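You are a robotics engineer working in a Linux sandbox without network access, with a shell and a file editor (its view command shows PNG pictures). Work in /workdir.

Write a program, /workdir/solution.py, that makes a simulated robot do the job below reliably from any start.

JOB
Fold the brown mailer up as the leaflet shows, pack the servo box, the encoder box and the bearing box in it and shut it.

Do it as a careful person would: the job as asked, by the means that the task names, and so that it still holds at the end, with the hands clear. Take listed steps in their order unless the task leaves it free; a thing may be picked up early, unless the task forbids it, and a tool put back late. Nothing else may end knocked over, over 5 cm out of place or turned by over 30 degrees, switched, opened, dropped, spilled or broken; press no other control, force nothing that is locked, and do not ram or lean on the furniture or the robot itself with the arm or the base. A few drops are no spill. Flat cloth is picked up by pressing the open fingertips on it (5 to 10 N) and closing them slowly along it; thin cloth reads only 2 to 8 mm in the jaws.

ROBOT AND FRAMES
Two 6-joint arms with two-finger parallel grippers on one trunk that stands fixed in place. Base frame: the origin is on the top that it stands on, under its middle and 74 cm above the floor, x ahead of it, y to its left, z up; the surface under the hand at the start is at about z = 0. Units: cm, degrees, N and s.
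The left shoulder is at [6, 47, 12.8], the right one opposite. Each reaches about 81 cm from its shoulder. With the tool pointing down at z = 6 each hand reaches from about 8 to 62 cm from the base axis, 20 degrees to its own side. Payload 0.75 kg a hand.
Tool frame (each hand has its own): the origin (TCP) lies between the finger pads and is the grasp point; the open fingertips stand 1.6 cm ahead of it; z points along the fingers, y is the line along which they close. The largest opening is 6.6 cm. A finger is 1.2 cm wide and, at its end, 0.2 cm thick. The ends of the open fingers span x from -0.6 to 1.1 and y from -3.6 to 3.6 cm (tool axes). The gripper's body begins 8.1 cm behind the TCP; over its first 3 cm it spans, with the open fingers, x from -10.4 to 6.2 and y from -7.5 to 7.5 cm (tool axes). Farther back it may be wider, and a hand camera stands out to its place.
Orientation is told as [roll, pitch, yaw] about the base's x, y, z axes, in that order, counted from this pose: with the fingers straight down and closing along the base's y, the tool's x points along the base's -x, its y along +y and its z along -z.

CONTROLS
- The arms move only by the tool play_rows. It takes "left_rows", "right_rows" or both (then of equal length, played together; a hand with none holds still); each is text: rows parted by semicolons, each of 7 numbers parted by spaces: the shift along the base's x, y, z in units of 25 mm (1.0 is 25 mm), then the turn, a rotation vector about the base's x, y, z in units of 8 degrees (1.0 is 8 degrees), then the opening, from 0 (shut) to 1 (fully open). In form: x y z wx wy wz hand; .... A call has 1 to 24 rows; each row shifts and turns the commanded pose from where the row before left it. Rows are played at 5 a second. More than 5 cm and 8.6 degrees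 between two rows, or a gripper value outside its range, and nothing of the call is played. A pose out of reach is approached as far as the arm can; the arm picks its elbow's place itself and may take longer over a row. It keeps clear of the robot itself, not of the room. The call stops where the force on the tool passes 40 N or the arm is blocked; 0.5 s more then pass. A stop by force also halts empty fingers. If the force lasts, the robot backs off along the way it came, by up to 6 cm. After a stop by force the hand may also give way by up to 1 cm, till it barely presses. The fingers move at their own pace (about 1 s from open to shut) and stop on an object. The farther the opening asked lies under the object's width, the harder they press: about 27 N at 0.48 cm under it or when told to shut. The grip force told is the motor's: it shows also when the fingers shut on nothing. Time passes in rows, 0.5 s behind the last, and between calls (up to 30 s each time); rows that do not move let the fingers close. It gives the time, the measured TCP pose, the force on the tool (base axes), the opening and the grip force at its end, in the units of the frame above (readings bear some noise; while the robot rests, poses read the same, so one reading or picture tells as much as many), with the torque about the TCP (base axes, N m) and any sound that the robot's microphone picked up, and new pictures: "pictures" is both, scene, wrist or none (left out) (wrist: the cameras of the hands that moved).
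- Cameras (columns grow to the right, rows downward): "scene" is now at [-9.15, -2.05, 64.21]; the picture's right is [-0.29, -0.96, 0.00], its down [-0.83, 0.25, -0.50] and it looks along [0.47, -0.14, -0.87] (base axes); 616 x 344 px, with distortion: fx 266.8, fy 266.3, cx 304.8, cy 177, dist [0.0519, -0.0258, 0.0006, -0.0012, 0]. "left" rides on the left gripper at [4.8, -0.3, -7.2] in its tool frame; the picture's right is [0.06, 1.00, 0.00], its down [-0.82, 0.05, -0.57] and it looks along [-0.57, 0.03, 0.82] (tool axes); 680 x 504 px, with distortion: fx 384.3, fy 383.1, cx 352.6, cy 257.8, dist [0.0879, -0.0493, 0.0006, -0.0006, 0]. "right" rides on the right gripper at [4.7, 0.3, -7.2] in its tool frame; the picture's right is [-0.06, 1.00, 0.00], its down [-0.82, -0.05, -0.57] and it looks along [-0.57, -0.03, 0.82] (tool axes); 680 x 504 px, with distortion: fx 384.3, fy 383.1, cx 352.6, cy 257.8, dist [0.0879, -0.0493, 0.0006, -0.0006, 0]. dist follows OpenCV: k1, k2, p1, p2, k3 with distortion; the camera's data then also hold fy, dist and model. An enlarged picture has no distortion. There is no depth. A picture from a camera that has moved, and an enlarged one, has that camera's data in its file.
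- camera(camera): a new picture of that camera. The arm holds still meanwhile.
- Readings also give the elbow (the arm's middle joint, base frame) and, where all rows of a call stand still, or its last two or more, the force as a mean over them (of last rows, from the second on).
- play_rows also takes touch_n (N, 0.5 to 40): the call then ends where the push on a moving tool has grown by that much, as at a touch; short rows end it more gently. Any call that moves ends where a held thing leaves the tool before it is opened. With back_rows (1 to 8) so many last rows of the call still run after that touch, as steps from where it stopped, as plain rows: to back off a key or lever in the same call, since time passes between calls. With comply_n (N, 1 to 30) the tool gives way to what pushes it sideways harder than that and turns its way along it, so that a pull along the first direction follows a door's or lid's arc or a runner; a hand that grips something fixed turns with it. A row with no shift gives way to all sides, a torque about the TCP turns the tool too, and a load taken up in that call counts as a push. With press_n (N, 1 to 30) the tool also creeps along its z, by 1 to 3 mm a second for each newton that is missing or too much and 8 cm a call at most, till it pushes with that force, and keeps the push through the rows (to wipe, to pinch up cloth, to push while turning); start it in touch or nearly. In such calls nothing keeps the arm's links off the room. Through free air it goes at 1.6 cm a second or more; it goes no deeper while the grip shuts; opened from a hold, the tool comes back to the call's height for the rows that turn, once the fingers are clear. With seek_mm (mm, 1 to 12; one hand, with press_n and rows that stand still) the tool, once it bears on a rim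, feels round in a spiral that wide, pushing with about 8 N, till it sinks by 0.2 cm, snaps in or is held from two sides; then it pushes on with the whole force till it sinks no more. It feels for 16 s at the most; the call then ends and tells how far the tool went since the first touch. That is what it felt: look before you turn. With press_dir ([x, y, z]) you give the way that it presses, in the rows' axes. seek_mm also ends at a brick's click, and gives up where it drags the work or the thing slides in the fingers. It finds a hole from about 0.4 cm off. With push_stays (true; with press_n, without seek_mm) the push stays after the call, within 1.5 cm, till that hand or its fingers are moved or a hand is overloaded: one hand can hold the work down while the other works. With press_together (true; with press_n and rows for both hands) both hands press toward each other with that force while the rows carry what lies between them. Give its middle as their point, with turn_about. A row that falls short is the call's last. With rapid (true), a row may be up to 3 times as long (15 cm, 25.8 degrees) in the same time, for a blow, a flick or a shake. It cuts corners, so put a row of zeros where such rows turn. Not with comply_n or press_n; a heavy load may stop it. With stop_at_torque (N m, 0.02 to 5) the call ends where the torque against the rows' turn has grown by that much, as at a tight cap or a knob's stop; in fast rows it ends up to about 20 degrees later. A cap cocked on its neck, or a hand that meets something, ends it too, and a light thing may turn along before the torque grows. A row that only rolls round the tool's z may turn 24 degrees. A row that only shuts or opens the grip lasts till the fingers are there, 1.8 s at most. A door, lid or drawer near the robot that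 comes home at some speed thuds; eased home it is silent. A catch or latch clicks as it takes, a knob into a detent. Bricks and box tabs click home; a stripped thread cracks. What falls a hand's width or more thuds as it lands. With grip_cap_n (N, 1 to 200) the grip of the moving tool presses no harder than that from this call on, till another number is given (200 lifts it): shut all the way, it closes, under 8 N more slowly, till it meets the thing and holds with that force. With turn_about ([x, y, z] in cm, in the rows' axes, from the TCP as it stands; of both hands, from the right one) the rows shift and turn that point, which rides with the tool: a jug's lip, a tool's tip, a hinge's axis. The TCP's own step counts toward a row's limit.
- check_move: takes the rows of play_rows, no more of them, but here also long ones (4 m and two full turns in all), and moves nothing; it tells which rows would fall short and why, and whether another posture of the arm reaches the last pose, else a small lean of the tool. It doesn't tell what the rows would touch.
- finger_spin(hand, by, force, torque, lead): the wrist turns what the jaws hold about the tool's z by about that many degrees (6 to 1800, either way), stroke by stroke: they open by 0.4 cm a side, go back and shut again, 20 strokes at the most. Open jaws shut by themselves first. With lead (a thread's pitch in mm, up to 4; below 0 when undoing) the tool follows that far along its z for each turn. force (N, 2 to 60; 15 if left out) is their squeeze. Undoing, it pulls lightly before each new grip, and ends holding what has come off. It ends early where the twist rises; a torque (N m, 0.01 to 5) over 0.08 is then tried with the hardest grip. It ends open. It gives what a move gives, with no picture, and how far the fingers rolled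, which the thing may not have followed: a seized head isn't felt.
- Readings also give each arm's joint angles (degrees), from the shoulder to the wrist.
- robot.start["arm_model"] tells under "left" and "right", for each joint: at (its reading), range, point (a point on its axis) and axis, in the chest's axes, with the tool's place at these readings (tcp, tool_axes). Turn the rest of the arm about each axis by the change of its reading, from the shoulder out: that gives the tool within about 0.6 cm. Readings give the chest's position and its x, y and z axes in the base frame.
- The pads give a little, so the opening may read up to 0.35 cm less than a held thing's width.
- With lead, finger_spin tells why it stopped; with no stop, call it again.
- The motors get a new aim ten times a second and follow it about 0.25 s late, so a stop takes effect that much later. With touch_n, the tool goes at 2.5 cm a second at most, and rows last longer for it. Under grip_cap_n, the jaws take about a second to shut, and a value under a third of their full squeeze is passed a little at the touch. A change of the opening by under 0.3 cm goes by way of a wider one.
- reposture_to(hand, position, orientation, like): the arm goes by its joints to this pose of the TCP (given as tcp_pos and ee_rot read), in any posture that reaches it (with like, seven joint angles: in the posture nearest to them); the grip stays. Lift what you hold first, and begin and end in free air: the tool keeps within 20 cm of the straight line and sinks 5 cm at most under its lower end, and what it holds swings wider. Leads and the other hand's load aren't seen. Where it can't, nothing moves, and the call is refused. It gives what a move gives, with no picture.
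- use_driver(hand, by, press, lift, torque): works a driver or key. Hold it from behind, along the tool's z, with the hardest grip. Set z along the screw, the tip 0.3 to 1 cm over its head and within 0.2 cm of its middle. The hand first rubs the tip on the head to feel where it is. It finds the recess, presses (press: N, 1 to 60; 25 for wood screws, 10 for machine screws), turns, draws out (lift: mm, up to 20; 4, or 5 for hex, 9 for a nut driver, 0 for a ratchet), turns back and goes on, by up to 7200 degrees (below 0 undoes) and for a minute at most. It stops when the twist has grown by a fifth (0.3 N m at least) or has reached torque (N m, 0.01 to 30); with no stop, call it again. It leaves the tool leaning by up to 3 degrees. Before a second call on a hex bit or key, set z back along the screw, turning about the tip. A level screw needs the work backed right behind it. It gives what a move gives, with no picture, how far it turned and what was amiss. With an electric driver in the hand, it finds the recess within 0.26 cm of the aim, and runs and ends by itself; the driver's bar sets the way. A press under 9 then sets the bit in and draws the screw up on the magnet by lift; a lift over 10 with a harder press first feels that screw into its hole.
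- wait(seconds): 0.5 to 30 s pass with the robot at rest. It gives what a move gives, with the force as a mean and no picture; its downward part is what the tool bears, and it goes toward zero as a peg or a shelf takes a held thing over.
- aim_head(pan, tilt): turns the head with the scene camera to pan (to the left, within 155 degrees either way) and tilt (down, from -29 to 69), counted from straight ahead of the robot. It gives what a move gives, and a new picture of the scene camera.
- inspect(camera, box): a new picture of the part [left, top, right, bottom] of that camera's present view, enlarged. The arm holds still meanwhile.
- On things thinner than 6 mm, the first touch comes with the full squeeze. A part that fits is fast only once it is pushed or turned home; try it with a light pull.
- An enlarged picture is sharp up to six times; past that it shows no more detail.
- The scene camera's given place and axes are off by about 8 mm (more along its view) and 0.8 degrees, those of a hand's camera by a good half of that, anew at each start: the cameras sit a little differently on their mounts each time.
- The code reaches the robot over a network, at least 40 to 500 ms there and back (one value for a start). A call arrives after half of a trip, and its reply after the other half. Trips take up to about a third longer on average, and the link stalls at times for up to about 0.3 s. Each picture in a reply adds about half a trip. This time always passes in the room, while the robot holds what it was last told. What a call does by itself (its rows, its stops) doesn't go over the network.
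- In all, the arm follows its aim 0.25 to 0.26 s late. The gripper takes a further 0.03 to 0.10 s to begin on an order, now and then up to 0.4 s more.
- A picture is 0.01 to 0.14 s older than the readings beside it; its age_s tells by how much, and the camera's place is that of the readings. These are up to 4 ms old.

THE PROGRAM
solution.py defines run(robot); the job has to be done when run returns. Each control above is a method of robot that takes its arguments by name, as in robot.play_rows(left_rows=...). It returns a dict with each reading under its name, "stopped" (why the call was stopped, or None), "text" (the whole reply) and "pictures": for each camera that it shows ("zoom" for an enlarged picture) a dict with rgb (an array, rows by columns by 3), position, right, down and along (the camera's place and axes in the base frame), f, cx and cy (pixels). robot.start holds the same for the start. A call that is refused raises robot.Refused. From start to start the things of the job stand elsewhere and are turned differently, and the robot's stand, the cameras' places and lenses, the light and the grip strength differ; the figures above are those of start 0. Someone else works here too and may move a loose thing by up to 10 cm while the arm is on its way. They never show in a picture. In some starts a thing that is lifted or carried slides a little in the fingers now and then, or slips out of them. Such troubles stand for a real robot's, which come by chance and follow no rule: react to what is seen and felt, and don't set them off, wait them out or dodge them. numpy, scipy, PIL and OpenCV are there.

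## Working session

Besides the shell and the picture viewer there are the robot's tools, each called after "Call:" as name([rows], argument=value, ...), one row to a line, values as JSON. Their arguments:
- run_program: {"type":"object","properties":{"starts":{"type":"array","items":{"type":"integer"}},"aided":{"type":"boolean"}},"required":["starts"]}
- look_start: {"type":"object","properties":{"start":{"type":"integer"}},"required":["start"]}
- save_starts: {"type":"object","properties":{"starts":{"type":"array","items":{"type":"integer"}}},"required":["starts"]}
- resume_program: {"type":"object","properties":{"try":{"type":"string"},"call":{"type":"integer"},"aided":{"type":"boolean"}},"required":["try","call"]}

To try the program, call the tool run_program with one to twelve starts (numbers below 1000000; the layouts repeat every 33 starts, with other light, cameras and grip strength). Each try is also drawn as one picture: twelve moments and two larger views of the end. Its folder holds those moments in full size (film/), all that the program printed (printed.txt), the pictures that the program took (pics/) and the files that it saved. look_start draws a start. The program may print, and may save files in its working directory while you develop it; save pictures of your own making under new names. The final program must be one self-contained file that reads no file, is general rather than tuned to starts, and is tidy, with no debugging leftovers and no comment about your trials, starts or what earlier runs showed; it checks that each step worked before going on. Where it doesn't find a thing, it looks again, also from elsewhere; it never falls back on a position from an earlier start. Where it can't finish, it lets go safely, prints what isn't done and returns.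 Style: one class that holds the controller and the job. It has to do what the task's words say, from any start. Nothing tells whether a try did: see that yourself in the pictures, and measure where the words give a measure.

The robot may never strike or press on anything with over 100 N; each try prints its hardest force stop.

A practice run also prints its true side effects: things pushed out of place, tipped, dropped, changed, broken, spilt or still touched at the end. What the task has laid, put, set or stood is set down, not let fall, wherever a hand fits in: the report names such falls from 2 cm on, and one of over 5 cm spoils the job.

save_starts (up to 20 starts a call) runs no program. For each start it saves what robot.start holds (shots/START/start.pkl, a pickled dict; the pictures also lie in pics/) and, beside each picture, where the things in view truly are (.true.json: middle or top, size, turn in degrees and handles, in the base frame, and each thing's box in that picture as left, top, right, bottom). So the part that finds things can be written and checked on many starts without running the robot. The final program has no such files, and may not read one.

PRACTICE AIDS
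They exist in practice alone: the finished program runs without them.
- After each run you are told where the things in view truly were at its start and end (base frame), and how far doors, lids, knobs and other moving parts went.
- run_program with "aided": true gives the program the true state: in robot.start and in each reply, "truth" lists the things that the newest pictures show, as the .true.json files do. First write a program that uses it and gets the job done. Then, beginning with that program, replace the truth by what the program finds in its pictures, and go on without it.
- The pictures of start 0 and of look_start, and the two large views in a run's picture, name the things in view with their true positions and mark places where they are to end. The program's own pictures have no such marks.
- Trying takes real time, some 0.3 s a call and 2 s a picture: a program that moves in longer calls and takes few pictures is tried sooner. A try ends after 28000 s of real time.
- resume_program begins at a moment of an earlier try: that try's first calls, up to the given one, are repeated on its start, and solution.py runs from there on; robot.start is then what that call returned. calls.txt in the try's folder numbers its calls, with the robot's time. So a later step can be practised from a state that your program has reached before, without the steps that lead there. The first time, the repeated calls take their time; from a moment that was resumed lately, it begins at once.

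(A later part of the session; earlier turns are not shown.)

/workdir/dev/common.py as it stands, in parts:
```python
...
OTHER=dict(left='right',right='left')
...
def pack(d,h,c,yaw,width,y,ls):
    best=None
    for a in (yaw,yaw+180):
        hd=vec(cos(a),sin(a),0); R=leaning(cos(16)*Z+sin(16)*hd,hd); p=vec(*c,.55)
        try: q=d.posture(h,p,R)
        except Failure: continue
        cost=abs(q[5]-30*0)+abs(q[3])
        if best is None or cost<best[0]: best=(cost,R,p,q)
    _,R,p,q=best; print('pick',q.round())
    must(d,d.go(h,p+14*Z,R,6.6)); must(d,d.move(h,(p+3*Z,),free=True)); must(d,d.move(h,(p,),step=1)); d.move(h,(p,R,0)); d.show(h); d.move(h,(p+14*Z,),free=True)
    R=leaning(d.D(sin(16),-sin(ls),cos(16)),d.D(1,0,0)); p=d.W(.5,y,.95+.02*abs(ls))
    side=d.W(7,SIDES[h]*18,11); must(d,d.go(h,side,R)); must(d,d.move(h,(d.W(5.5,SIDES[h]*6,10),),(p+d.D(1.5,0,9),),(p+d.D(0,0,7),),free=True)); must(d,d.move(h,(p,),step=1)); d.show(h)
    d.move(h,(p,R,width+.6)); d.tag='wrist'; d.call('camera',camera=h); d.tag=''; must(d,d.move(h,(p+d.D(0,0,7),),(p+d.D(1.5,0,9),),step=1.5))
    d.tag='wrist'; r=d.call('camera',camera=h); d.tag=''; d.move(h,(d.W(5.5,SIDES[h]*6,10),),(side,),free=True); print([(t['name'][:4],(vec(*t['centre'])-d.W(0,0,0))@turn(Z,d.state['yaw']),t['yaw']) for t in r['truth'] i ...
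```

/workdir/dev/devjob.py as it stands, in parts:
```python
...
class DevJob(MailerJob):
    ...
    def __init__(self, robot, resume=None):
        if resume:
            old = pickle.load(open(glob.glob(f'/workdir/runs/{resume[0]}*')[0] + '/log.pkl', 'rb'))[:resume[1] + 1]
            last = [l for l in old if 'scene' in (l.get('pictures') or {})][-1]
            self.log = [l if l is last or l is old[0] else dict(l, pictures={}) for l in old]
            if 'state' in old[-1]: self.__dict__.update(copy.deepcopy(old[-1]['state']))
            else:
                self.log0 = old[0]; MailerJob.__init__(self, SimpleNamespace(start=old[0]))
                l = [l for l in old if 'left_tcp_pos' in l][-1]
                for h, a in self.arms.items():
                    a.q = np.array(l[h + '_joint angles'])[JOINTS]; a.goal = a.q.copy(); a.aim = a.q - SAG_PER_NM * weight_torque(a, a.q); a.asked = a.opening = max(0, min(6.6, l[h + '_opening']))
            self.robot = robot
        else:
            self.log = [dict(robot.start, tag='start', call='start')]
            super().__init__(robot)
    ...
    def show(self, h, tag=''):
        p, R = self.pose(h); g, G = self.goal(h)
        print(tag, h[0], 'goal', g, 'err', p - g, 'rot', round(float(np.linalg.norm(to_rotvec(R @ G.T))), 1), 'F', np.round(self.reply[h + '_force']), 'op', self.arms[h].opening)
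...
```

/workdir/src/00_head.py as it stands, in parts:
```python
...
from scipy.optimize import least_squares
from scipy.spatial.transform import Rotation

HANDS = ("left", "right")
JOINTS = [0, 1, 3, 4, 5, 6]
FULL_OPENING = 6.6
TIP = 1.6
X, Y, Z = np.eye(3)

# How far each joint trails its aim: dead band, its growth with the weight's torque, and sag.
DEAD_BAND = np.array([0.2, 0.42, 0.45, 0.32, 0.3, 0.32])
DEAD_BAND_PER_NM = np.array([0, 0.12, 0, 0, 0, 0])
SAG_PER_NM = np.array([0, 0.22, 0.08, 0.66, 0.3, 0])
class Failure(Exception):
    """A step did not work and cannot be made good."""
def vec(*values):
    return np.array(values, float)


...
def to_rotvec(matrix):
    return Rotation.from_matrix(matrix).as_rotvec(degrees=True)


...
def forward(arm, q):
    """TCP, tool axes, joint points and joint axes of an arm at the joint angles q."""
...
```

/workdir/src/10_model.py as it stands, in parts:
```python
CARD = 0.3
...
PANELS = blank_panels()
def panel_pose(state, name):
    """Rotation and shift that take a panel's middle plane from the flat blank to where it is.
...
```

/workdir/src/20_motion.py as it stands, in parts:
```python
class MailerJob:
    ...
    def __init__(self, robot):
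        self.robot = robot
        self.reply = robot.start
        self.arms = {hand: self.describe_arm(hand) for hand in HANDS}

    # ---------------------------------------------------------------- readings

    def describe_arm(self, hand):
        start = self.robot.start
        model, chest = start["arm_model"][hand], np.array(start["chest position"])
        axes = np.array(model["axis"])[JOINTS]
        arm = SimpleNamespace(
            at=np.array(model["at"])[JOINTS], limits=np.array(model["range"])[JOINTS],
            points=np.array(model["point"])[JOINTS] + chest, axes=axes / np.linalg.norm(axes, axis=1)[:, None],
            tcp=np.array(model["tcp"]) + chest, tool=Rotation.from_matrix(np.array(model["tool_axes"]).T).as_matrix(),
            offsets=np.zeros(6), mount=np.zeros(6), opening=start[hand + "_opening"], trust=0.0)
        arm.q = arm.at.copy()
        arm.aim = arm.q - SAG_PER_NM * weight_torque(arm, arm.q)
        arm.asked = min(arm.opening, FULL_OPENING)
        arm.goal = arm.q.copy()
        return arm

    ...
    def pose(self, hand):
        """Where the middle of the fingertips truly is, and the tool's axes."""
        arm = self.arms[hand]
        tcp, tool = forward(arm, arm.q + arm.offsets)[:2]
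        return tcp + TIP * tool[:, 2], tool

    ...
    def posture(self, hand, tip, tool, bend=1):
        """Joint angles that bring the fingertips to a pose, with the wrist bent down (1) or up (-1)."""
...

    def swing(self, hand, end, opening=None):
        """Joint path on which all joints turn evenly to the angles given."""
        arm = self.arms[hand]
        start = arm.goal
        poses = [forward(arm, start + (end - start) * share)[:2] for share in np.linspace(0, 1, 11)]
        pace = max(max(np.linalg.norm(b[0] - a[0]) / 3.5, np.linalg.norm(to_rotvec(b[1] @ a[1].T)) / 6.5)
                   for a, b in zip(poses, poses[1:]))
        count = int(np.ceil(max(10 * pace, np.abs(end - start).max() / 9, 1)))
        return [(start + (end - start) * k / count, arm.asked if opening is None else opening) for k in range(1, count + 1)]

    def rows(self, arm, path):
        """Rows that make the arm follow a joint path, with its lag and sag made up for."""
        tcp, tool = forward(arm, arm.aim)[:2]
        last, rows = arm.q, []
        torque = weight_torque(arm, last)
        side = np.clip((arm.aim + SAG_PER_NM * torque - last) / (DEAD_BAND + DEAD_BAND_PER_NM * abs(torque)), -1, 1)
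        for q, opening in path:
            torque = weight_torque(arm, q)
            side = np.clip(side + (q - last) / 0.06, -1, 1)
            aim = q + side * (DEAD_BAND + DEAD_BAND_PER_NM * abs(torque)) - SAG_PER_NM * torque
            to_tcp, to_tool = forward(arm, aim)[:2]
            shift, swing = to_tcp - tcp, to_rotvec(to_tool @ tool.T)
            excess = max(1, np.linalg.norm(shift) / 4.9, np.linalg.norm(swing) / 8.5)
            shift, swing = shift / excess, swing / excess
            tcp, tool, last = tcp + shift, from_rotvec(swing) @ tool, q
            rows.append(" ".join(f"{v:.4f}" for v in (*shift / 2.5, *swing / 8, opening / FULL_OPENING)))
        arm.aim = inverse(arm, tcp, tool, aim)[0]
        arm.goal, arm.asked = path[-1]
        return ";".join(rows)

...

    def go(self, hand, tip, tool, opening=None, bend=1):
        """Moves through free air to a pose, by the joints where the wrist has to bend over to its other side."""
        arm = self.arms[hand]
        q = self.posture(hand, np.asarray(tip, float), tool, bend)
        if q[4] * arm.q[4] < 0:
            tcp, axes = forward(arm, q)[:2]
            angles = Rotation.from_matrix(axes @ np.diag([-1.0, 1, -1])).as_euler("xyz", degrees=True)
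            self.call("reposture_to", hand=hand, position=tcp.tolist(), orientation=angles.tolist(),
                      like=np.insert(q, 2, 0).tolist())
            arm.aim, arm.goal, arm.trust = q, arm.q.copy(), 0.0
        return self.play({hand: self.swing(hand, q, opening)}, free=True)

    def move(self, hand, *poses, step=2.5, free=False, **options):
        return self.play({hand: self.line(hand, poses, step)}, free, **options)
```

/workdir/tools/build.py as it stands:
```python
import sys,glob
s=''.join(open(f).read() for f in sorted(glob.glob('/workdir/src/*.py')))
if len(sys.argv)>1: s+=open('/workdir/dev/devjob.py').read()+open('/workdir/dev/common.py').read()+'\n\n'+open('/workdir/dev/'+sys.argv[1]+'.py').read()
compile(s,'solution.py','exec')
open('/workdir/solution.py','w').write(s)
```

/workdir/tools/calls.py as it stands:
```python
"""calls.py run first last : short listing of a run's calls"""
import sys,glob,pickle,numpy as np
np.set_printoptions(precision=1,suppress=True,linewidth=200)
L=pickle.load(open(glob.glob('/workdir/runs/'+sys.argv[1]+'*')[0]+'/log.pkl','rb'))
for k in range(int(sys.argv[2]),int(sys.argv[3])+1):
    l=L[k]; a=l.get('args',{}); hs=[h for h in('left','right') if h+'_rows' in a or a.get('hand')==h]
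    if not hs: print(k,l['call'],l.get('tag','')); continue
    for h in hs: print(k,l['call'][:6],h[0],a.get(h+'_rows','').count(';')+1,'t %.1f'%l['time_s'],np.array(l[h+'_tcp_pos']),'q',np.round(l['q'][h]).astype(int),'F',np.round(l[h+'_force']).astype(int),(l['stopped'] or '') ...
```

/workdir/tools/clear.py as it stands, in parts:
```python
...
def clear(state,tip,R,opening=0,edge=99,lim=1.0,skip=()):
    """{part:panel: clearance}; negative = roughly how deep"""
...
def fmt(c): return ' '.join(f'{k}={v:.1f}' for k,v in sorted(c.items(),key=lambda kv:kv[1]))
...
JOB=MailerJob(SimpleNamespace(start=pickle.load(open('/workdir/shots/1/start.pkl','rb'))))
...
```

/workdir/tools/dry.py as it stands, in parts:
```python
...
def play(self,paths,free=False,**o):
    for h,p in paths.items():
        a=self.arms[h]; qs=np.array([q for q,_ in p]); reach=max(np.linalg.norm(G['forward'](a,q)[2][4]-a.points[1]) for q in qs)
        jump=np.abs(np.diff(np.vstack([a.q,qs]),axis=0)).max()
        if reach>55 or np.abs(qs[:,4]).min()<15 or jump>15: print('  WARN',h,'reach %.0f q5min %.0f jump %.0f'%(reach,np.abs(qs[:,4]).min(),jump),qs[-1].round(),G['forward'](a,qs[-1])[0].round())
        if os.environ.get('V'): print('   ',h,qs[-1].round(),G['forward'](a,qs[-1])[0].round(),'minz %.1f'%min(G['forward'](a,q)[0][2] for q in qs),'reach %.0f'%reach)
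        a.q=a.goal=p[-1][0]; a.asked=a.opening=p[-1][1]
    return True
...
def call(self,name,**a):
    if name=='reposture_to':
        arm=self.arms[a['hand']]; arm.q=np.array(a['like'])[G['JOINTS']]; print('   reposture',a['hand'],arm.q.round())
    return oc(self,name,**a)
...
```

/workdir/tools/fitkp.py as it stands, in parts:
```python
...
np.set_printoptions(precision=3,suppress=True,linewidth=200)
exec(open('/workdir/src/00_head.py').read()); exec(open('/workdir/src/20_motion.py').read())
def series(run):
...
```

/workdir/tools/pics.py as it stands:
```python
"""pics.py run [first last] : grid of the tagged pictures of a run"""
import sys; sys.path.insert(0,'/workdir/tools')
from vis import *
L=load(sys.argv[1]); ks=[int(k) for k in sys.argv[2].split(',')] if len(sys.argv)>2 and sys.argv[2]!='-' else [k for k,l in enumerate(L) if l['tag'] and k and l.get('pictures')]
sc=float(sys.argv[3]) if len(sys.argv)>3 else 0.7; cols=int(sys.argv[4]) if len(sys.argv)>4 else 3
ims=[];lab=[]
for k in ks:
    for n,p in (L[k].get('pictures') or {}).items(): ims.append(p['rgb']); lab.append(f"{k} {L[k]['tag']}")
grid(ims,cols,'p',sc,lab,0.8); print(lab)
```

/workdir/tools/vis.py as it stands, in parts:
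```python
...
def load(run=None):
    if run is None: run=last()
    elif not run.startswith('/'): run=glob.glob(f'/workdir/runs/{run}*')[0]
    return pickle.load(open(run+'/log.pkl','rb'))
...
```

Call:
resume_program(try="049_start1", call=469, aided=true)

```text
start 1: the program crashed; ended at 905 s after 22 calls; force stops 1, the hardest at 50 N; side effects: boxed encoder is still touched; spares lid is still touched; spares does not stay where it was left; picture: runs/050_start1/film.png
truly, at the start (base frame, cm): brown mailer middle [19.6, -4.1, 0.2], turned 90.0 degrees; servo box middle [28.1, -50.8, 0.9], turned 49.0 degrees; brown mailer inside top [19.2, -4.2, 0.3], turned 90.0 degrees; encoder box middle [31.8, 18.3, 0.8], turned 112.0 degrees; bearing box middle [1.8, 20.1, 0.8], turned 39.0 degrees; brown mailer right front ear middle [29.6, 9.4, 0.2], turned to -0.0 degrees (shut 90.0, open 0.0); brown mailer right outer wall middle [19.4, 10.4, 0.2], turned to -0.0 degrees (shut 90.0, open 0.0); brown mailer front wall middle [29.8, -4.1, 0.2], turned to 0.0 degrees (shut 90.0, open 0.0); brown mailer right wall top middle [19.4, 14.3, 0.2], turned to 0.0 degrees (shut 90.0, open 0.0); brown mailer left front ear middle [29.8, -17.6, 0.2], turned to -0.0 degrees (shut 90.0, open 0.0); brown mailer right inner wall middle [19.4, 18.3, 0.2], turned to 0.0 degrees (shut 90.0, open 0.0); brown mailer left inner wall middle [19.7, -26.6, 0.2], turned to 0.0 degrees (shut 90.0, open 0.0); brown mailer left wall top middle [19.7, -22.6, 0.2], turned to 0.0 degrees (shut 90.0, open 0.0); brown mailer left outer wall middle [19.7, -18.6, 0.2], turned to 0.0 degrees (shut 90.0, open 0.0); brown mailer right back ear middle [9.3, 9.3, 0.2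], turned to 0.0 degrees (shut 90.0, open 0.0); brown mailer back wall middle [9.2, -4.2, 0.2], turned to -0.0 degrees (shut 90.0, open 0.0)
truly, at the end (base frame, cm): brown mailer middle [31.0, -11.4, 2.1], turned 60.0 degrees; servo box middle [28.1, -50.8, 0.9], turned 49.0 degrees; encoder box middle [22.8, -0.6, 8.6], turned 179.0 degrees; bearing box middle [1.8, 20.1, 0.8], turned 39.0 degrees; brown mailer lid middle [25.0, -7.9, 13.5], turned to 28.0 degrees (shut 90.0, open 0.0); brown mailer back wall middle [24.7, -7.7, 3.7], turned to 91.0 degrees (shut 90.0, open 0.0); brown mailer right lid wing middle [32.3, -0.8, 13.0], turned to 87.8 degrees (shut 90.0, open 0.0); brown mailer right wall top middle [34.5, -1.2, 9.1], turned to 80.9 degrees (shut 90.0, open 0.0); brown mailer left front ear middle [27.8, -21.7, 6.6], turned to 89.6 degrees (shut 90.0, open 0.0); brown mailer left wall top middle [23.9, -19.4, 9.1], turned to 87.2 degrees (shut 90.0, open 0.0); brown mailer left lid wing middle [22.4, -17.5, 13.0], turned to 91.2 degrees (shut 90.0, open 0.0); brown mailer right inner wall middle [35.2, -2.1, 5.7], turned to 98.5 degrees (shut 90.0, open 0.0); brown mailer right outer wall middle [35.6, -1.5, 5.6], turned to 89.7 degrees (shut 90.0, open 0.0); brown mailer left outer wall middle [24.6, -20.2, 5.6], turned to 89.6 degrees (shut 90.0, open 0.0); brown mailer left inner wall middle [25.0, -19.6, 5.7], turned to 92.2 degrees (shut 90.0, open 0.0); brown mailer front wall middle [35.6, -14.1, 7.5], turned to 89.5 degrees (shut 90.0, open 0.0)
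truly, parts that move: brown mailer right front ear turns from 90 (shut) to 0 (open) degrees: -0 at the start, -0 to -0 on the way, -0 at the end; brown mailer right outer wall turns from 90 (shut) to 0 (open) degrees: -0 at the start, -0 to 89.7 on the way, 89.7 at the end; brown mailer front wall turns from 90 (shut) to 0 (open) degrees: 0 at the start, 0 to 89.5 on the way, 89.5 at the end; brown mailer right wall top turns from 90 (shut) to 0 (open) degrees: 0 at the start, 0 to 80.9 on the way, 80.9 at the end; brown mailer left front ear turns from 90 (shut) to 0 (open) degrees: -0 at the start, -0 to 89.6 on the way, 89.6 at the end; brown mailer right inner wall turns from 90 (shut) to 0 (open) degrees: 0 at the start, 0 to 98.6 on the way, 98.5 at the end; brown mailer left inner wall turns from 90 (shut) to 0 (open) degrees: 0 at the start, 0 to 92.2 on the way, 92.2 at the end; brown mailer left wall top turns from 90 (shut) to 0 (open) degrees: 0 at the start, 0 to 87.3 on the way, 87.2 at the end
  #477 pinched Linner=98 Llidwing=88 Louter=90 Lwalltop=81 Rinner=92 Rlidwing=92 Router=90 Rwalltop=87 back=91 front=90 lid=-1 tuckflap=60 ([26.1, 2.1, 0.2], 111.0, 0)
  #481 carried Linner=98 Llidwing=88 Louter=90 Lwalltop=81 Rinner=92 Rlidwing=92 Router=90 Rwalltop=87 front=90 tuckflap=60 ([21.1, 0.1, 0.2], 89.0, 0)
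pick [110.  -3. 139.   4.  59.   7.]
 l goal [-1.6  29.2   0.55] err [ 0.01  0.05 -0.11] rot 0.2 F [-1. -3. -2.] op 3.84
STOP 490 stopped in row 6 (left hand): the force on the tool passed its limit at 50 N (the readings are 
  #491 stopped Linner=98 Llidwing=88 Louter=90 Lwalltop=81 Rinner=92 Rlidwing=91 Router=90 Rwalltop=87 back=91 front=90 lid=28 tuckflap=64 ([31.0, -11.4, 2.1], 60.0, 17)
Traceback (most recent call last):
  File "solution.py", line 633, in run
    pack(d,'left',(-1.6,29.2),80,4.0,.3,-5)
    ~~~~^^^^^^^^^^^^^^^^^^^^^^^^^^^^^^^^^^^
  File "solution.py", line 623, in pack
    side=d.W(7,SIDES[h]*18,11); must(d,d.go(h,side,R)); must(d,d.move(h,(d.W(5.5,SIDES[h]*6,10),),(p+d.D(1.5,0,9),),(p+d.D(0,0,7),),free=True)); must(d,d.move(h,(p,),step=1)); d.show(h)
                                                                                                                                                 ~~~~^^^^^^^^^^^^^^^^^^^^^^^^^
  File "solution.py", line 460, in must
    if not ok: d.zoom((30,0,3),110,'stopped'); raise Failure('stopped')
                                               ^^^^^^^^^^^^^^^^^^^^^^^^
<run_path>.Failure: stopped
```

```bash
cd /workdir; python3 tools/calls.py 050 486 491 | cut -c1-200; cat tools/where.py; ls runs/050_start1/film | tr '\n' ' '; python3 - <<'EOF'
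import cv2,glob,numpy as np
fs=sorted(glob.glob('/workdir/runs/050_start1/film/*'))[-6:]
im=[cv2.resize(cv2.imread(f),(520,390)) for f in fs]
cv2.imwrite('/workdir/view/p.png',np.vstack([np.hstack(im[:3]),np.hstack(im[3:])]))
EOF
```

```text
486 play_r l 1 t 895.1 [-1.9 28.7  2. ] q [110  -2 139   3  59   8] F [-1 -3 -2]  
487 play_r l 6 t 896.9 [-1.8 28.9 16. ] q [110 -19 124   3  90  10] F [-1  0 -9]  
488 play_r l 16 t 900.8 [28.7 17.9 12.8] q [44 10 99 15 80 38] F [-12  10  -1]  
489 play_r l 9 t 903.2 [22.2  0.2 11.1] q [64 30 72 17 80 60] F [ 13 -18   7]  
490 play_r l 7 t 904.9 [22.9 -0.5  9.9] q [64 30 74 17 74 57] F [-1  3  0] stopped in row 6 (left hand): the force  
491 inspect stopped
"""where.py run hand calls... : true tip in the mailer frame, goal, and clearances"""
exec(open('/workdir/tools/clear.py').read())
L=pickle.load(open(glob.glob('/workdir/runs/'+sys.argv[1]+'*')[0]+'/log.pkl','rb')); h=sys.argv[2]
for k in map(int,sys.argv[3:]):
    l=L[k]; st=dict(l['state']['state']); a=l['state']['arms'][h]; T=turn(Z,-st['yaw']); c=vec(st['x'],st['y'],0); st.update(x=0,y=0,yaw=0); out=[]
    for q in (l['q'][h],l['goal'][h]):
        p,R=forward(a,q)[:2]; out.append((T@(p+TIP*R[:,2]-c),T@R))
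    print(k,'tip',out[0][0],'goal',out[1][0],'op',a.opening,fmt(clear(st,*out[0],max(0,a.opening),lim=1.5)))
00_750s.png 01_750s.png 02_790s.png 03_790s.png 04_790s.png 05_832s.png 06_832s.png 07_876s.png 08_876s.png 09_876s.png 10_905s.png 11_905s.png 
```

View /workdir/view/p.png

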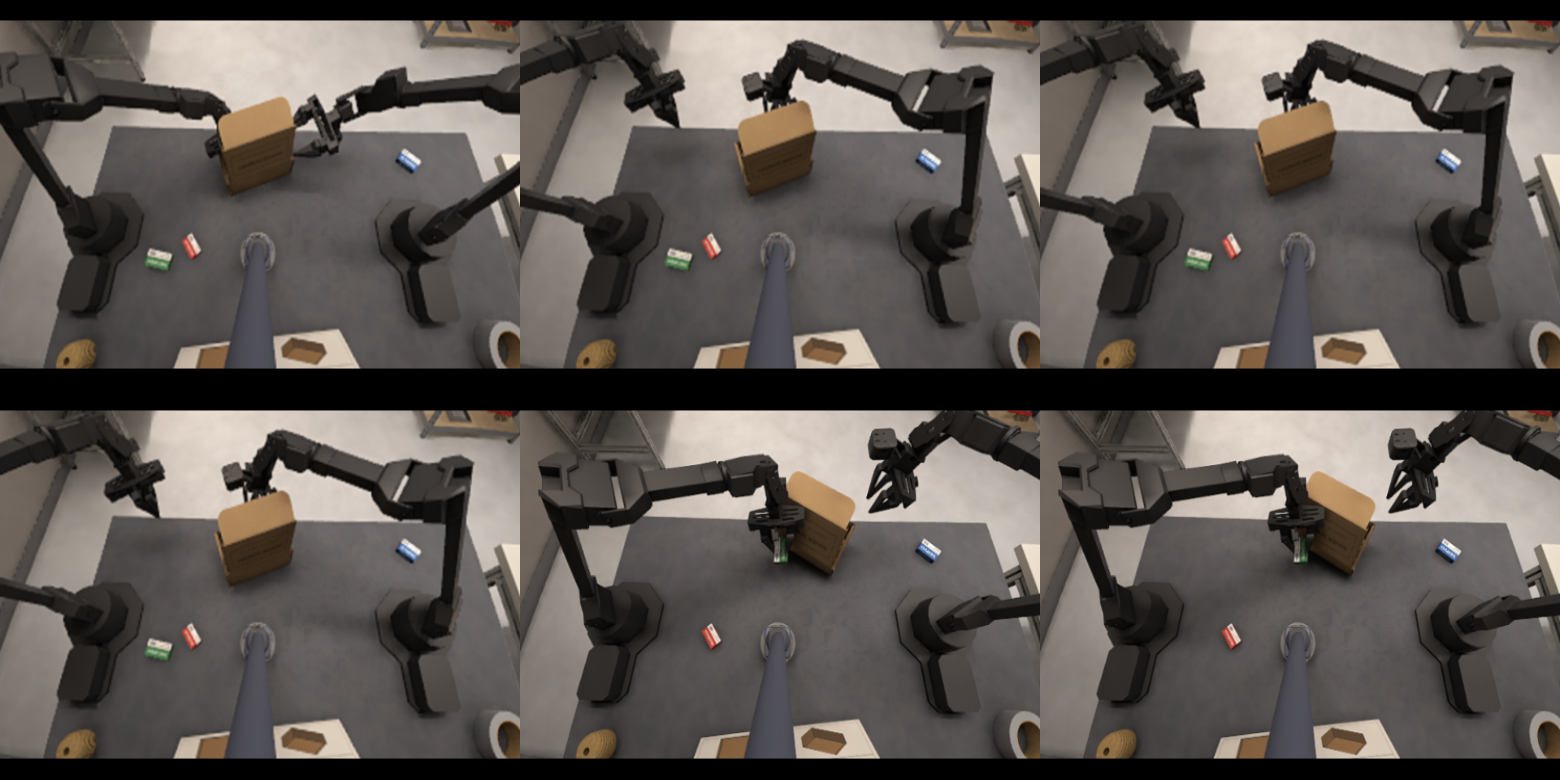

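```bash
cd /workdir; cat > /tmp/w6.py <<'EOF'
exec(open('/workdir/tools/clear.py').read())
L=pickle.load(open('/workdir/runs/050_start1/log.pkl','rb')); st=L[487]['state']['state']; a=L[487]['state']['arms']['left']
for t in np.linspace(0,1,9):
    q=L[487]['q']['left']*(1-t)+L[488]['q']['left']*t; p,R=forward(a,q)[:2]; print(p.round(),fmt(clear(st,p+TIP*R[:,2],R,4,lim=2)))
EOF
python3 /tmp/w6.py
```

```text
[-2. 29. 16.] 
[ 0. 26. 16.] 
[ 3. 23. 16.] 
[ 6. 21. 15.] 
[ 9. 19. 15.] house:tuck=0.1 house:lid=1.0 house:Lwing=1.7
[14. 18. 15.] house:tuck=1.2 rail:lid=1.9 fin-:lid=1.9 fin-:Lwing=1.9 rail:tuck=2.0
[18. 17. 14.] rail:tuck=-0.8 fin-:Lwing=1.8
[24. 17. 13.] 
[29. 18. 13.] 
```

```bash
cd /workdir; cat >> src/10_model.py <<'EOF'


def hand_spheres():
    """Spheres that cover a hand: place in tool axes from the fingertips, radius, and share of the opening."""
    spheres = [(4.7, 0, -10.2, 1.5, 0), (-9.5, 0, -12.6, 2.3, 0), (-9.7, 0, -14.8, 2.4, 0), (-6, 0, -14, 2.2, 0)]
    spheres += [(-0.5, 0, -back, 3.6, 0) for back in (14, 17.5, 21.5)]
    for x in (-1, 1):
        spheres += [(1.3 * x, y, -11, 1.6, 0) for y in np.linspace(-6.3, 6.3, 6)]
        spheres += [(x * (0.4 + 0.12 * back), y * (0.1 + 0.2 * back), -back, 0.2 + 0.12 * back, y / 2)
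                    for y in (-1, 1) for back in (0.2, 1.2, 2.4, 3.8, 5.4, 7.2, 9)]
    return np.array(spheres)


HAND = hand_spheres()
LOAD = np.array([(x, y, -0.3, 1.4, 0) for x in (-2.4, 0, 2.4) for y in (-1.1, 1.1)])


def arm_spheres(arm, q, opening):
    """Centres and radii of spheres that cover an arm from its fingertips up to its elbow."""
    tcp, tool, points, _ = forward(arm, q + arm.offsets)
    spheres = np.vstack([HAND, LOAD]) if arm.loaded else HAND
    centres = tcp + (spheres[:, :3] + np.outer(spheres[:, 4], opening * Y) + TIP * Z) @ tool.T
    return np.vstack([centres, np.linspace(points[4], points[2], 7)[1:]]), np.r_[spheres[:, 3], [3.5] * 6]
EOF
python3 - <<'EOF'
s=open('/workdir/src/20_motion.py').read()
s=s.replace('opening=start[hand + "_opening"], trust=0.0)','opening=start[hand + "_opening"], trust=0.0, loaded=False)')
old=s[s.index('    def swing(self'):s.index('    def rows(self')]
new='''    def swing(self, hand, corners, opening):
        """Joint path on which all joints turn evenly from one set of angles to the next."""
        arm, path = self.arms[hand], []
        for start, end in zip(corners, corners[1:]):
            poses = [forward(arm, q)[:2] for q in np.linspace(start, end, 11)]
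            pace = max(max(np.linalg.norm(b[0] - a[0]) / 3.5, np.linalg.norm(to_rotvec(b[1] @ a[1].T)) / 6.5)
                       for a, b in zip(poses, poses[1:]))
            count = int(np.ceil(max(10 * pace, np.abs(end - start).max() / 9, 1)))
            path += [(q, opening) for q in np.linspace(start, end, count + 1)[1:]]
        return path

    def room(self, hand, opening):
        """A function that tells how far an arm at given joint angles is from everything else."""
        arm, other = self.arms[hand], self.arms[OTHER[hand]]
        poses = [panel_pose(self.state, name) for name in PANELS]
        rots, shifts = np.array([pose[0] for pose in poses]), np.array([pose[1] for pose in poses])
        lows, highs = (np.array([np.r_[pick(panel.outline, axis=0), 0] for panel in PANELS.values()])[:, None]
                       for pick in (np.min, np.max))
        others, other_radii = arm_spheres(other, other.q, other.opening)

        def clearance(q):
            centres, radii = arm_spheres(arm, q, opening)
            local = (centres - shifts[:, None]) @ rots
            card = np.linalg.norm(local - np.clip(local, lows, highs), axis=2).min(0) - CARD / 2
            table = np.hypot(np.maximum(centres[:, 0] - self.edge, 0), np.maximum(centres[:, 2] - 1, 0))
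            mast = np.hypot(centres[:, 0], centres[:, 1]) - MAST
            base = np.linalg.norm(centres - arm.points[1] * vec(1, 1, 0.3), axis=1) - BASE
            hands = (cdist(centres, others) - other_radii).min(1)
            return (np.min([card, table, mast, base, hands], axis=0) - radii).min()
        return clearance

    def route(self, hand, end, opening):
        """Corners of a short way by the joints to the given angles that keeps clear of everything."""
        arm = self.arms[hand]
        start, clearance = arm.goal, self.room(hand, max(opening, arm.opening))
        ends = [(q, clearance(q)) for q in (start, end)]

        def length(corners):
            return np.linalg.norm(np.diff(corners, axis=0) * REACH_PER_DEGREE, axis=1).sum()

        def is_clear(a, b):
            count = int(length([a, b]) / 1.2) + 2
            for share in (0.5 + 0.618 * np.arange(count)) % 1:
                q = a + (b - a) * share
                needed = min([1.6] + [gap - 0.15 + 0.1 * length([q, at]) for at, gap in ends])
                if clearance(q) < needed or q[4] * np.sign(end[4]) < min(12, abs(start[4]), abs(end[4])):
                    return False
            return True

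        random = np.random.default_rng(0)
        low, high = arm.limits[:, 0] + 3, np.minimum(arm.limits[:, 1] - 3, FOLDED)
        ways = [[start, end]]
        for spread in np.linspace(4, 30, 500):
            detour = spread * (random.normal(size=6) * vec(0.8, 0.6, 0.9, 0.6, 0.6, 0.6) - vec(0, 0.5, 0, 0, 0, 0))
            shares = random.choice([[0, 1], [0, 0], [1, 1], [0.5, 0.5], [0.2, 0.8]])
            ways.append([start, *(np.clip(start + (end - start) * share + detour, low, high) for share in set(shares)), end])
            ways[-1][1:-1] = sorted(ways[-1][1:-1], key=lambda q: length([start, q]))
        for corners in sorted(ways, key=length):
            if all(is_clear(a, b) for a, b in zip(corners, corners[1:])):
                return corners
        raise Failure(f"the {hand} hand finds no free way")

'''
s=s.replace(old,new)
old=s[s.index('    def go(self'):s.index('    def move(self')]
new='''    def go(self, hand, tip, tool, opening=None, bend=1):
        """Moves through free air to a pose. The wrist bends over to its other side far from everything."""
        arm = self.arms[hand]
        end = self.posture(hand, np.asarray(tip, float), tool, bend)
        opening = arm.asked if opening is None else opening
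        if end[4] * arm.q[4] < 0:
            before, after = (vec(25, -10, 115, 0, 35 * side, 0) for side in (-bend, bend))
            self.play({hand: self.swing(hand, self.route(hand, before, opening), opening)}, free=True)
            tcp, axes = forward(arm, after)[:2]
            angles = Rotation.from_matrix(axes @ np.diag([-1.0, 1, -1])).as_euler("xyz", degrees=True)
            self.call("reposture_to", hand=hand, position=tcp.tolist(), orientation=angles.tolist(),
                      like=np.insert(after, 2, 0).tolist())
            arm.aim, arm.goal, arm.trust = after, arm.q.copy(), 0.0
        return self.play({hand: self.swing(hand, self.route(hand, end, opening), opening)}, free=True)

'''
s=s.replace(old,new)
s=s.replace('''        self.arms = {hand: self.describe_arm(hand) for hand in HANDS}
''','''        self.arms = {hand: self.describe_arm(hand) for hand in HANDS}
        self.edge = 40.0
''')
open('/workdir/src/20_motion.py','w').write(s)
s=open('/workdir/src/00_head.py').read()
s=s.replace('from scipy.spatial.transform','from scipy.spatial.distance import cdist\nfrom scipy.spatial.transform')
s=s.replace('''JOINTS = [0''','''OTHER = {"left": "right", "right": "left"}
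JOINTS = [0''')
s=s.replace('''X, Y, Z = np.eye(3)
''','''X, Y, Z = np.eye(3)
MAST, BASE = 4.0, 9.0
REACH_PER_DEGREE = np.array([0.8, 0.8, 0.7, 0.3, 0.4, 0.2])
FOLDED = np.array([180, 180, 160, 180, 180, 180])
''')
open('/workdir/src/00_head.py','w').write(s)
s=open('/workdir/dev/devjob.py').read()
s=s.replace("            self.robot = robot\n","            self.robot = robot; self.edge = getattr(self,'edge',39.1)\n            for a in self.arms.values(): a.loaded = getattr(a,'loaded',False)\n")
open('/workdir/dev/devjob.py','w').write(s)
s=open('/workdir/dev/common.py').read()
s=s.replace("d.move(h,(p,R,0)); d.show(h); d.move(h,(p+14*Z,),free=True)","d.move(h,(p,R,0)); d.show(h); d.move(h,(p+6*Z,),free=True); d.arms[h].loaded=True").replace("d.move(h,(p,R,width+.6));","d.move(h,(p,R,width+.6)); d.arms[h].loaded=False;")
open('/workdir/dev/common.py','w').write(s)
EOF
python3 tools/build.py e33; time V=1 python3 tools/dry.py 049 469 | grep -v '#\|press' | cut -c1-150 | sed -n '1,30p'; python3 - <<'EOF'
exec(open('/workdir/tools/clear.py').read())
for h in HANDS:
  for s in (1,-1): print(h,forward(JOB.arms[h],vec(25,-10,115,0,35*s,0))[0])
EOF
```

```text
    right [ 18.  12. 114.  78.  78.  56.] [ 36. -17.  18.] minz 17.6 reach 38
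  WARN right reach 55 q5min 70 jump 4 [ 54.  35.  59.  22.  74. -59.] [33.  3. 14.]
    right [ 54.  35.  59.  22.  74. -59.] [33.  3. 14.] minz 13.9 reach 55
    right [ 54.  36.  64.  23.  69. -61.] [33.  3. 10.] minz 10.4 reach 55
    right [ 54.  38.  68.  24.  62. -64.] [33.  3.  6.] minz 5.9 reach 54
    right [ 54.  38.  68.  24.  62. -64.] [33.  3.  6.] minz 5.9 reach 53
    right [ 59.  23.  95.  19.  44. -40.] [28. -2.  6.] minz 5.8 reach 52
    right [ 59.  23.  95.  19.  44. -40.] [28. -2.  6.] minz 5.8 reach 45
    right [ 57.  19.  85.  17.  58. -38.] [30. -2. 14.] minz 7.3 reach 49
    right [ 27. -11. 116.  24.  66. -69.] [ 32. -25.  18.] minz 14.2 reach 47
pick [110.  -3. 139.   4.  59.   7.]
    left [110. -19. 124.   3.  90.   9.] [-2. 29. 16.] minz 14.5 reach 36
    left [110.  -8. 137.   4.  66.   7.] [-2. 29.  5.] minz 5.1 reach 32
    left [110.  -3. 139.   4.  59.   7.] [-2. 29.  2.] minz 2.1 reach 27
    left [110.  -3. 139.   4.  59.   7.] [-2. 29.  2.] minz 2.1 reach 27
    left [110. -12. 134.   4.  73.   8.] [-2. 29.  8.] minz 4.1 reach 29
    left [ 44.   9. 100.  16.  79.  39.] [28. 18. 13.] minz 9.0 reach 43
    left [64. 31. 72. 18. 79. 59.] [22.  0. 10.] minz 9.8 reach 53
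    left [64. 35. 78. 18. 69. 56.] [22.  0.  3.] minz 2.8 reach 52
    left [64. 35. 78. 18. 69. 56.] [22.  0.  3.] minz 2.8 reach 50
    left [63. 31. 68. 17. 84. 59.] [23.  0. 12.] minz 4.2 reach 53
    left [ 44.   9. 100.  16.  79.  39.] [28. 18. 13.] minz 11.7 reach 52
[('serv', array([  7.1, -50.8,   0.9]), 49.0), ('enco', array([-22.6,  29.2,   0.8]), 80.0), ('bear', array([-19.2,  20.1,   0.8]), 39.0)]
pick [106.   8. 125. -10.  60. -30.]
    left [106.  -6. 111.  -8.  87. -35.] [ 1. 20. 16.] minz 13.2 reach 43
    left [106.   4. 123.  -9.  66. -31.] [ 1. 20.  5.] minz 5.1 reach 38
    left [106.   8. 125. -10.  60. -30.] [ 1. 20.  2.] minz 2.1 reach 34
    left [106.   8. 125. -10.  60. -30.] [ 1. 20.  2.] minz 2.1 reach 33
    left [106.   0. 121.  -9.  72. -32.] [ 1. 20.  8.] minz 4.1 reach 35
    left [48. 15. 92.  8. 89. 47.] [28. 18. 13.] minz 9.2 reach 46
left [44.5  29.05 20.34]
left [49.87 26.54 42.48]
right [ 44.5  -29.04  20.34]
right [ 49.87 -26.54  42.48]
real	0m1.986s
user	0m2.022s
sys	0m0.157s
```

Call:
resume_program(try="049_start1", call=469, aided=true)

```text
start 1: the program ran to its end; ended at 1029 s after 85 calls; force stops 0; side effects: none; picture: runs/051_start1/film.png
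truly, at the start (base frame, cm): brown mailer middle [19.6, -4.1, 0.2], turned 90.0 degrees; servo box middle [28.1, -50.8, 0.9], turned 49.0 degrees; brown mailer inside top [19.2, -4.2, 0.3], turned 90.0 degrees; encoder box middle [31.8, 18.3, 0.8], turned 112.0 degrees; bearing box middle [1.8, 20.1, 0.8], turned 39.0 degrees; brown mailer right front ear middle [29.6, 9.4, 0.2], turned to -0.0 degrees (shut 90.0, open 0.0); brown mailer right outer wall middle [19.4, 10.4, 0.2], turned to -0.0 degrees (shut 90.0, open 0.0); brown mailer front wall middle [29.8, -4.1, 0.2], turned to 0.0 degrees (shut 90.0, open 0.0); brown mailer right wall top middle [19.4, 14.3, 0.2], turned to 0.0 degrees (shut 90.0, open 0.0); brown mailer left front ear middle [29.8, -17.6, 0.2], turned to -0.0 degrees (shut 90.0, open 0.0); brown mailer right inner wall middle [19.4, 18.3, 0.2], turned to 0.0 degrees (shut 90.0, open 0.0); brown mailer left inner wall middle [19.7, -26.6, 0.2], turned to 0.0 degrees (shut 90.0, open 0.0); brown mailer left wall top middle [19.7, -22.6, 0.2], turned to 0.0 degrees (shut 90.0, open 0.0); brown mailer left outer wall middle [19.7, -18.6, 0.2], turned to 0.0 degrees (shut 90.0, open 0.0); brown mailer right back ear middle [9.3, 9.3, 0.2], turned to 0.0 degrees (shut 90.0, open 0.0); brown mailer back wall middle [9.2, -4.2, 0.2], turned to -0.0 degrees (shut 90.0, open 0.0)
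truly, at the end (base frame, cm): brown mailer middle [19.8, 0.3, 0.2], turned 87.0 degrees; brown mailer inside top [19.4, 0.3, 0.3], turned 87.0 degrees; encoder box middle [20.7, 0.6, 1.1], turned 178.0 degrees; bearing box middle [20.7, 5.4, 1.1], turned 178.0 degrees; brown mailer tuck flap middle [27.3, -0.1, 13.4], turned to 52.1 degrees (shut 90.0, open 0.0); brown mailer right lid wing middle [20.7, 10.0, 8.7], turned to 88.6 degrees (shut 90.0, open 0.0); brown mailer right wall top middle [20.3, 10.8, 7.5], turned to 80.9 degrees (shut 90.0, open 0.0); brown mailer lid middle [18.7, 0.3, 11.0], turned to 56.0 degrees (shut 90.0, open 0.0); brown mailer right outer wall middle [20.3, 11.1, 3.8], turned to 89.7 degrees (shut 90.0, open 0.0); brown mailer right inner wall middle [20.2, 10.4, 4.0], turned to 98.5 degrees (shut 90.0, open 0.0); brown mailer left lid wing middle [19.8, -9.4, 8.7], turned to 91.8 degrees (shut 90.0, open 0.0); brown mailer left wall top middle [19.3, -10.3, 7.5], turned to 87.2 degrees (shut 90.0, open 0.0); brown mailer front wall middle [26.4, 0.0, 3.8], turned to 91.0 degrees (shut 90.0, open 0.0); brown mailer left inner wall middle [19.3, -9.9, 3.9], turned to 92.2 degrees (shut 90.0, open 0.0); brown mailer left outer wall middle [19.3, -10.6, 3.8], turned to 89.6 degrees (shut 90.0, open 0.0); brown mailer back wall middle [13.2, 0.5, 3.8], turned to 91.0 degrees (shut 90.0, open 0.0)
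truly, parts that move: brown mailer right front ear turns from 90 (shut) to 0 (open) degrees: -0 at the start, -0 to -0 on the way, -0 at the end; brown mailer right outer wall turns from 90 (shut) to 0 (open) degrees: -0 at the start, -0 to 89.7 on the way, 89.7 at the end; brown mailer front wall turns from 90 (shut) to 0 (open) degrees: 0 at the start, 0 to 91.1 on the way, 91 at the end; brown mailer right wall top turns from 90 (shut) to 0 (open) degrees: 0 at the start, 0 to 80.9 on the way, 80.9 at the end; brown mailer left front ear turns from 90 (shut) to 0 (open) degrees: -0 at the start, -0 to -0 on the way, -0 at the end; brown mailer right inner wall turns from 90 (shut) to 0 (open) degrees: 0 at the start, 0 to 98.5 on the way, 98.5 at the end; brown mailer left inner wall turns from 90 (shut) to 0 (open) degrees: 0 at the start, 0 to 92.2 on the way, 92.2 at the end; brown mailer left wall top turns from 90 (shut) to 0 (open) degrees: 0 at the start, 0 to 87.2 on the way, 87.2 at the end
  0.02] rot 0.5 F [-6.  0. -0.] op 4.28
 r goal [21.6  -5.2   1.09] err [-0.1   0.1   0.15] rot 1.0 F [ 4.  4. 10.] op 4.28
[('serv', array([ 0.4, -5.1,  1.2]), 0.0), ('enco', array([0.6, 0.5, 1.1]), -180.0), ('bear', array([0.5, 5.2, 1.1]), -180.0)]
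  #523 packed Linner=98 Llidwing=88 Louter=90 Lwalltop=81 Rinner=92 Rlidwing=92 Router=90 Rwalltop=87 front=90 lid=-1 tuckflap=65 ([21.1, 0.1, 0.2], 90.0, 0)
 #528 8 lid=7.5 tuck=80.6 back=90.9 left wing=88.2 right wing=91.8 at 21.1 0.1 0 tip [-3.66 -2.52 20.87] op 6.57 F [-1.  1.  7.]
 #530 20 lid=19.0 tuck=91.6 back=91.1 left wing=88.2 right wing=91.8 at 21.1 0.1 0 tip [-1.34 -2.48 18.52] op 6.57 F [-1.  2.  8.]
  #531 20 Linner=98 Llidwing=88 Louter=90 Lwalltop=81 Rinner=92 Rlidwing=92 Router=90 Rwalltop=87 back=91 lid=19 tuckflap=92 ([21.1, 0.1, 0.2], 90.0, 0)
 #533 35 lid=34.5 tuck=95.5 back=91.1 left wing=88.2 right wing=91.8 at 21.1 0.1 0 tip [ 1.04 -2.46 15.55] op 6.6 F [0. 3. 8.]
 #535 48 lid=46.4 tuck=99.9 back=91.1 left wing=88.4 right wing=91.8 at 21.0 0.1 0 tip [ 2.6  -2.55 13.22] op 6.03 F [ -8. -12.  -1.]
 #537 55 lid=56.1 tuck=103.2 back=91.1 left wing=88.6 right wing=91.8 at 20.3 0.1 -1 tip [ 3.6  -2.54 11.82] op 5.24 F [-6. -8.  1.]
  #538 55 Linner=98 Llidwing=89 Louter=90 Lwalltop=81 Rinner=92 Rlidwing=92 Router=90 Rwalltop=87 front=90 lid=56 tuckflap=103 ([20.3, 0.1, 0.2], 89.0, 0)
 #540 61 lid=59.8 tuck=100.9 back=91.1 left wing=88.7 right wing=91.8 at 20.0 0.2 -2 tip [ 4.06 -2.32 11.42] op 5.07 F [-3. -4.  4.]
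 #542 67 lid=68.3 tuck=90.7 back=91.1 left wing=88.8 right wing=91.8 at 19.6 0.3 -3 tip [ 5.07 -2.39  9.78] op 5.59 F [-12. -13.  -1.]
  #543 67 Linner=98 Llidwing=89 Louter=90 Lwalltop=81 Rinner=92 Rlidwing=92 Router=90 Rwalltop=87 front=91 lid=68 tuckflap=91 ([19.6, 0.3, 0.2], 87.0, 0)
 #545 78 lid=77.1 tuck=64.5 back=91.1 left wing=89.0 right wing=91.8 at 19.6 0.3 -3 tip [ 6.49 -2.27  9.89] op 6.61 F [ 9. 16.  2.]
 #547 93 lid=87.1 tuck=46.9 back=91.1 left wing=89.2 right wing=91.8 at 19.7 0.3 -3 tip [ 6.6  -2.23  8.6 ] op 6.61 F [ 2.  2. 20.]
  #548 93 Linner=98 Llidwing=89 Louter=90 Lwalltop=81 Rinner=92 Rlidwing=92 Router=90 Rwalltop=87 front=91 lid=87 tuckflap=47 ([19.7, 0.3, 0.2], 87.0, 0)
 #552 free lid=56.0 tuck=52.1 back=91.1 left wing=88.6 right wing=91.8 at 19.8 0.3 -3 tip [ 6.64 -2.43 18.85] op 6.61 F [ 2.  1. -8.]
  #554 end Linner=98 Llidwing=89 Louter=90 Lwalltop=81 Rinner=92 Rlidwing=92 Router=90 Rwalltop=87 front=91 lid=56 tuckflap=52 ([19.8, 0.3, 0.2], 87.0, 0)
```

```bash
cd /workdir; python3 tools/pics.py 051 - 0.5 5
```

```text
['477 pinched', '481 carried', '492 wrist', '494 wrist', '506 wrist', '508 wrist', '519 wrist', '521 wrist', '523 packed', '531 20', '538 55', '543 67', '548 93', '554 end']
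```

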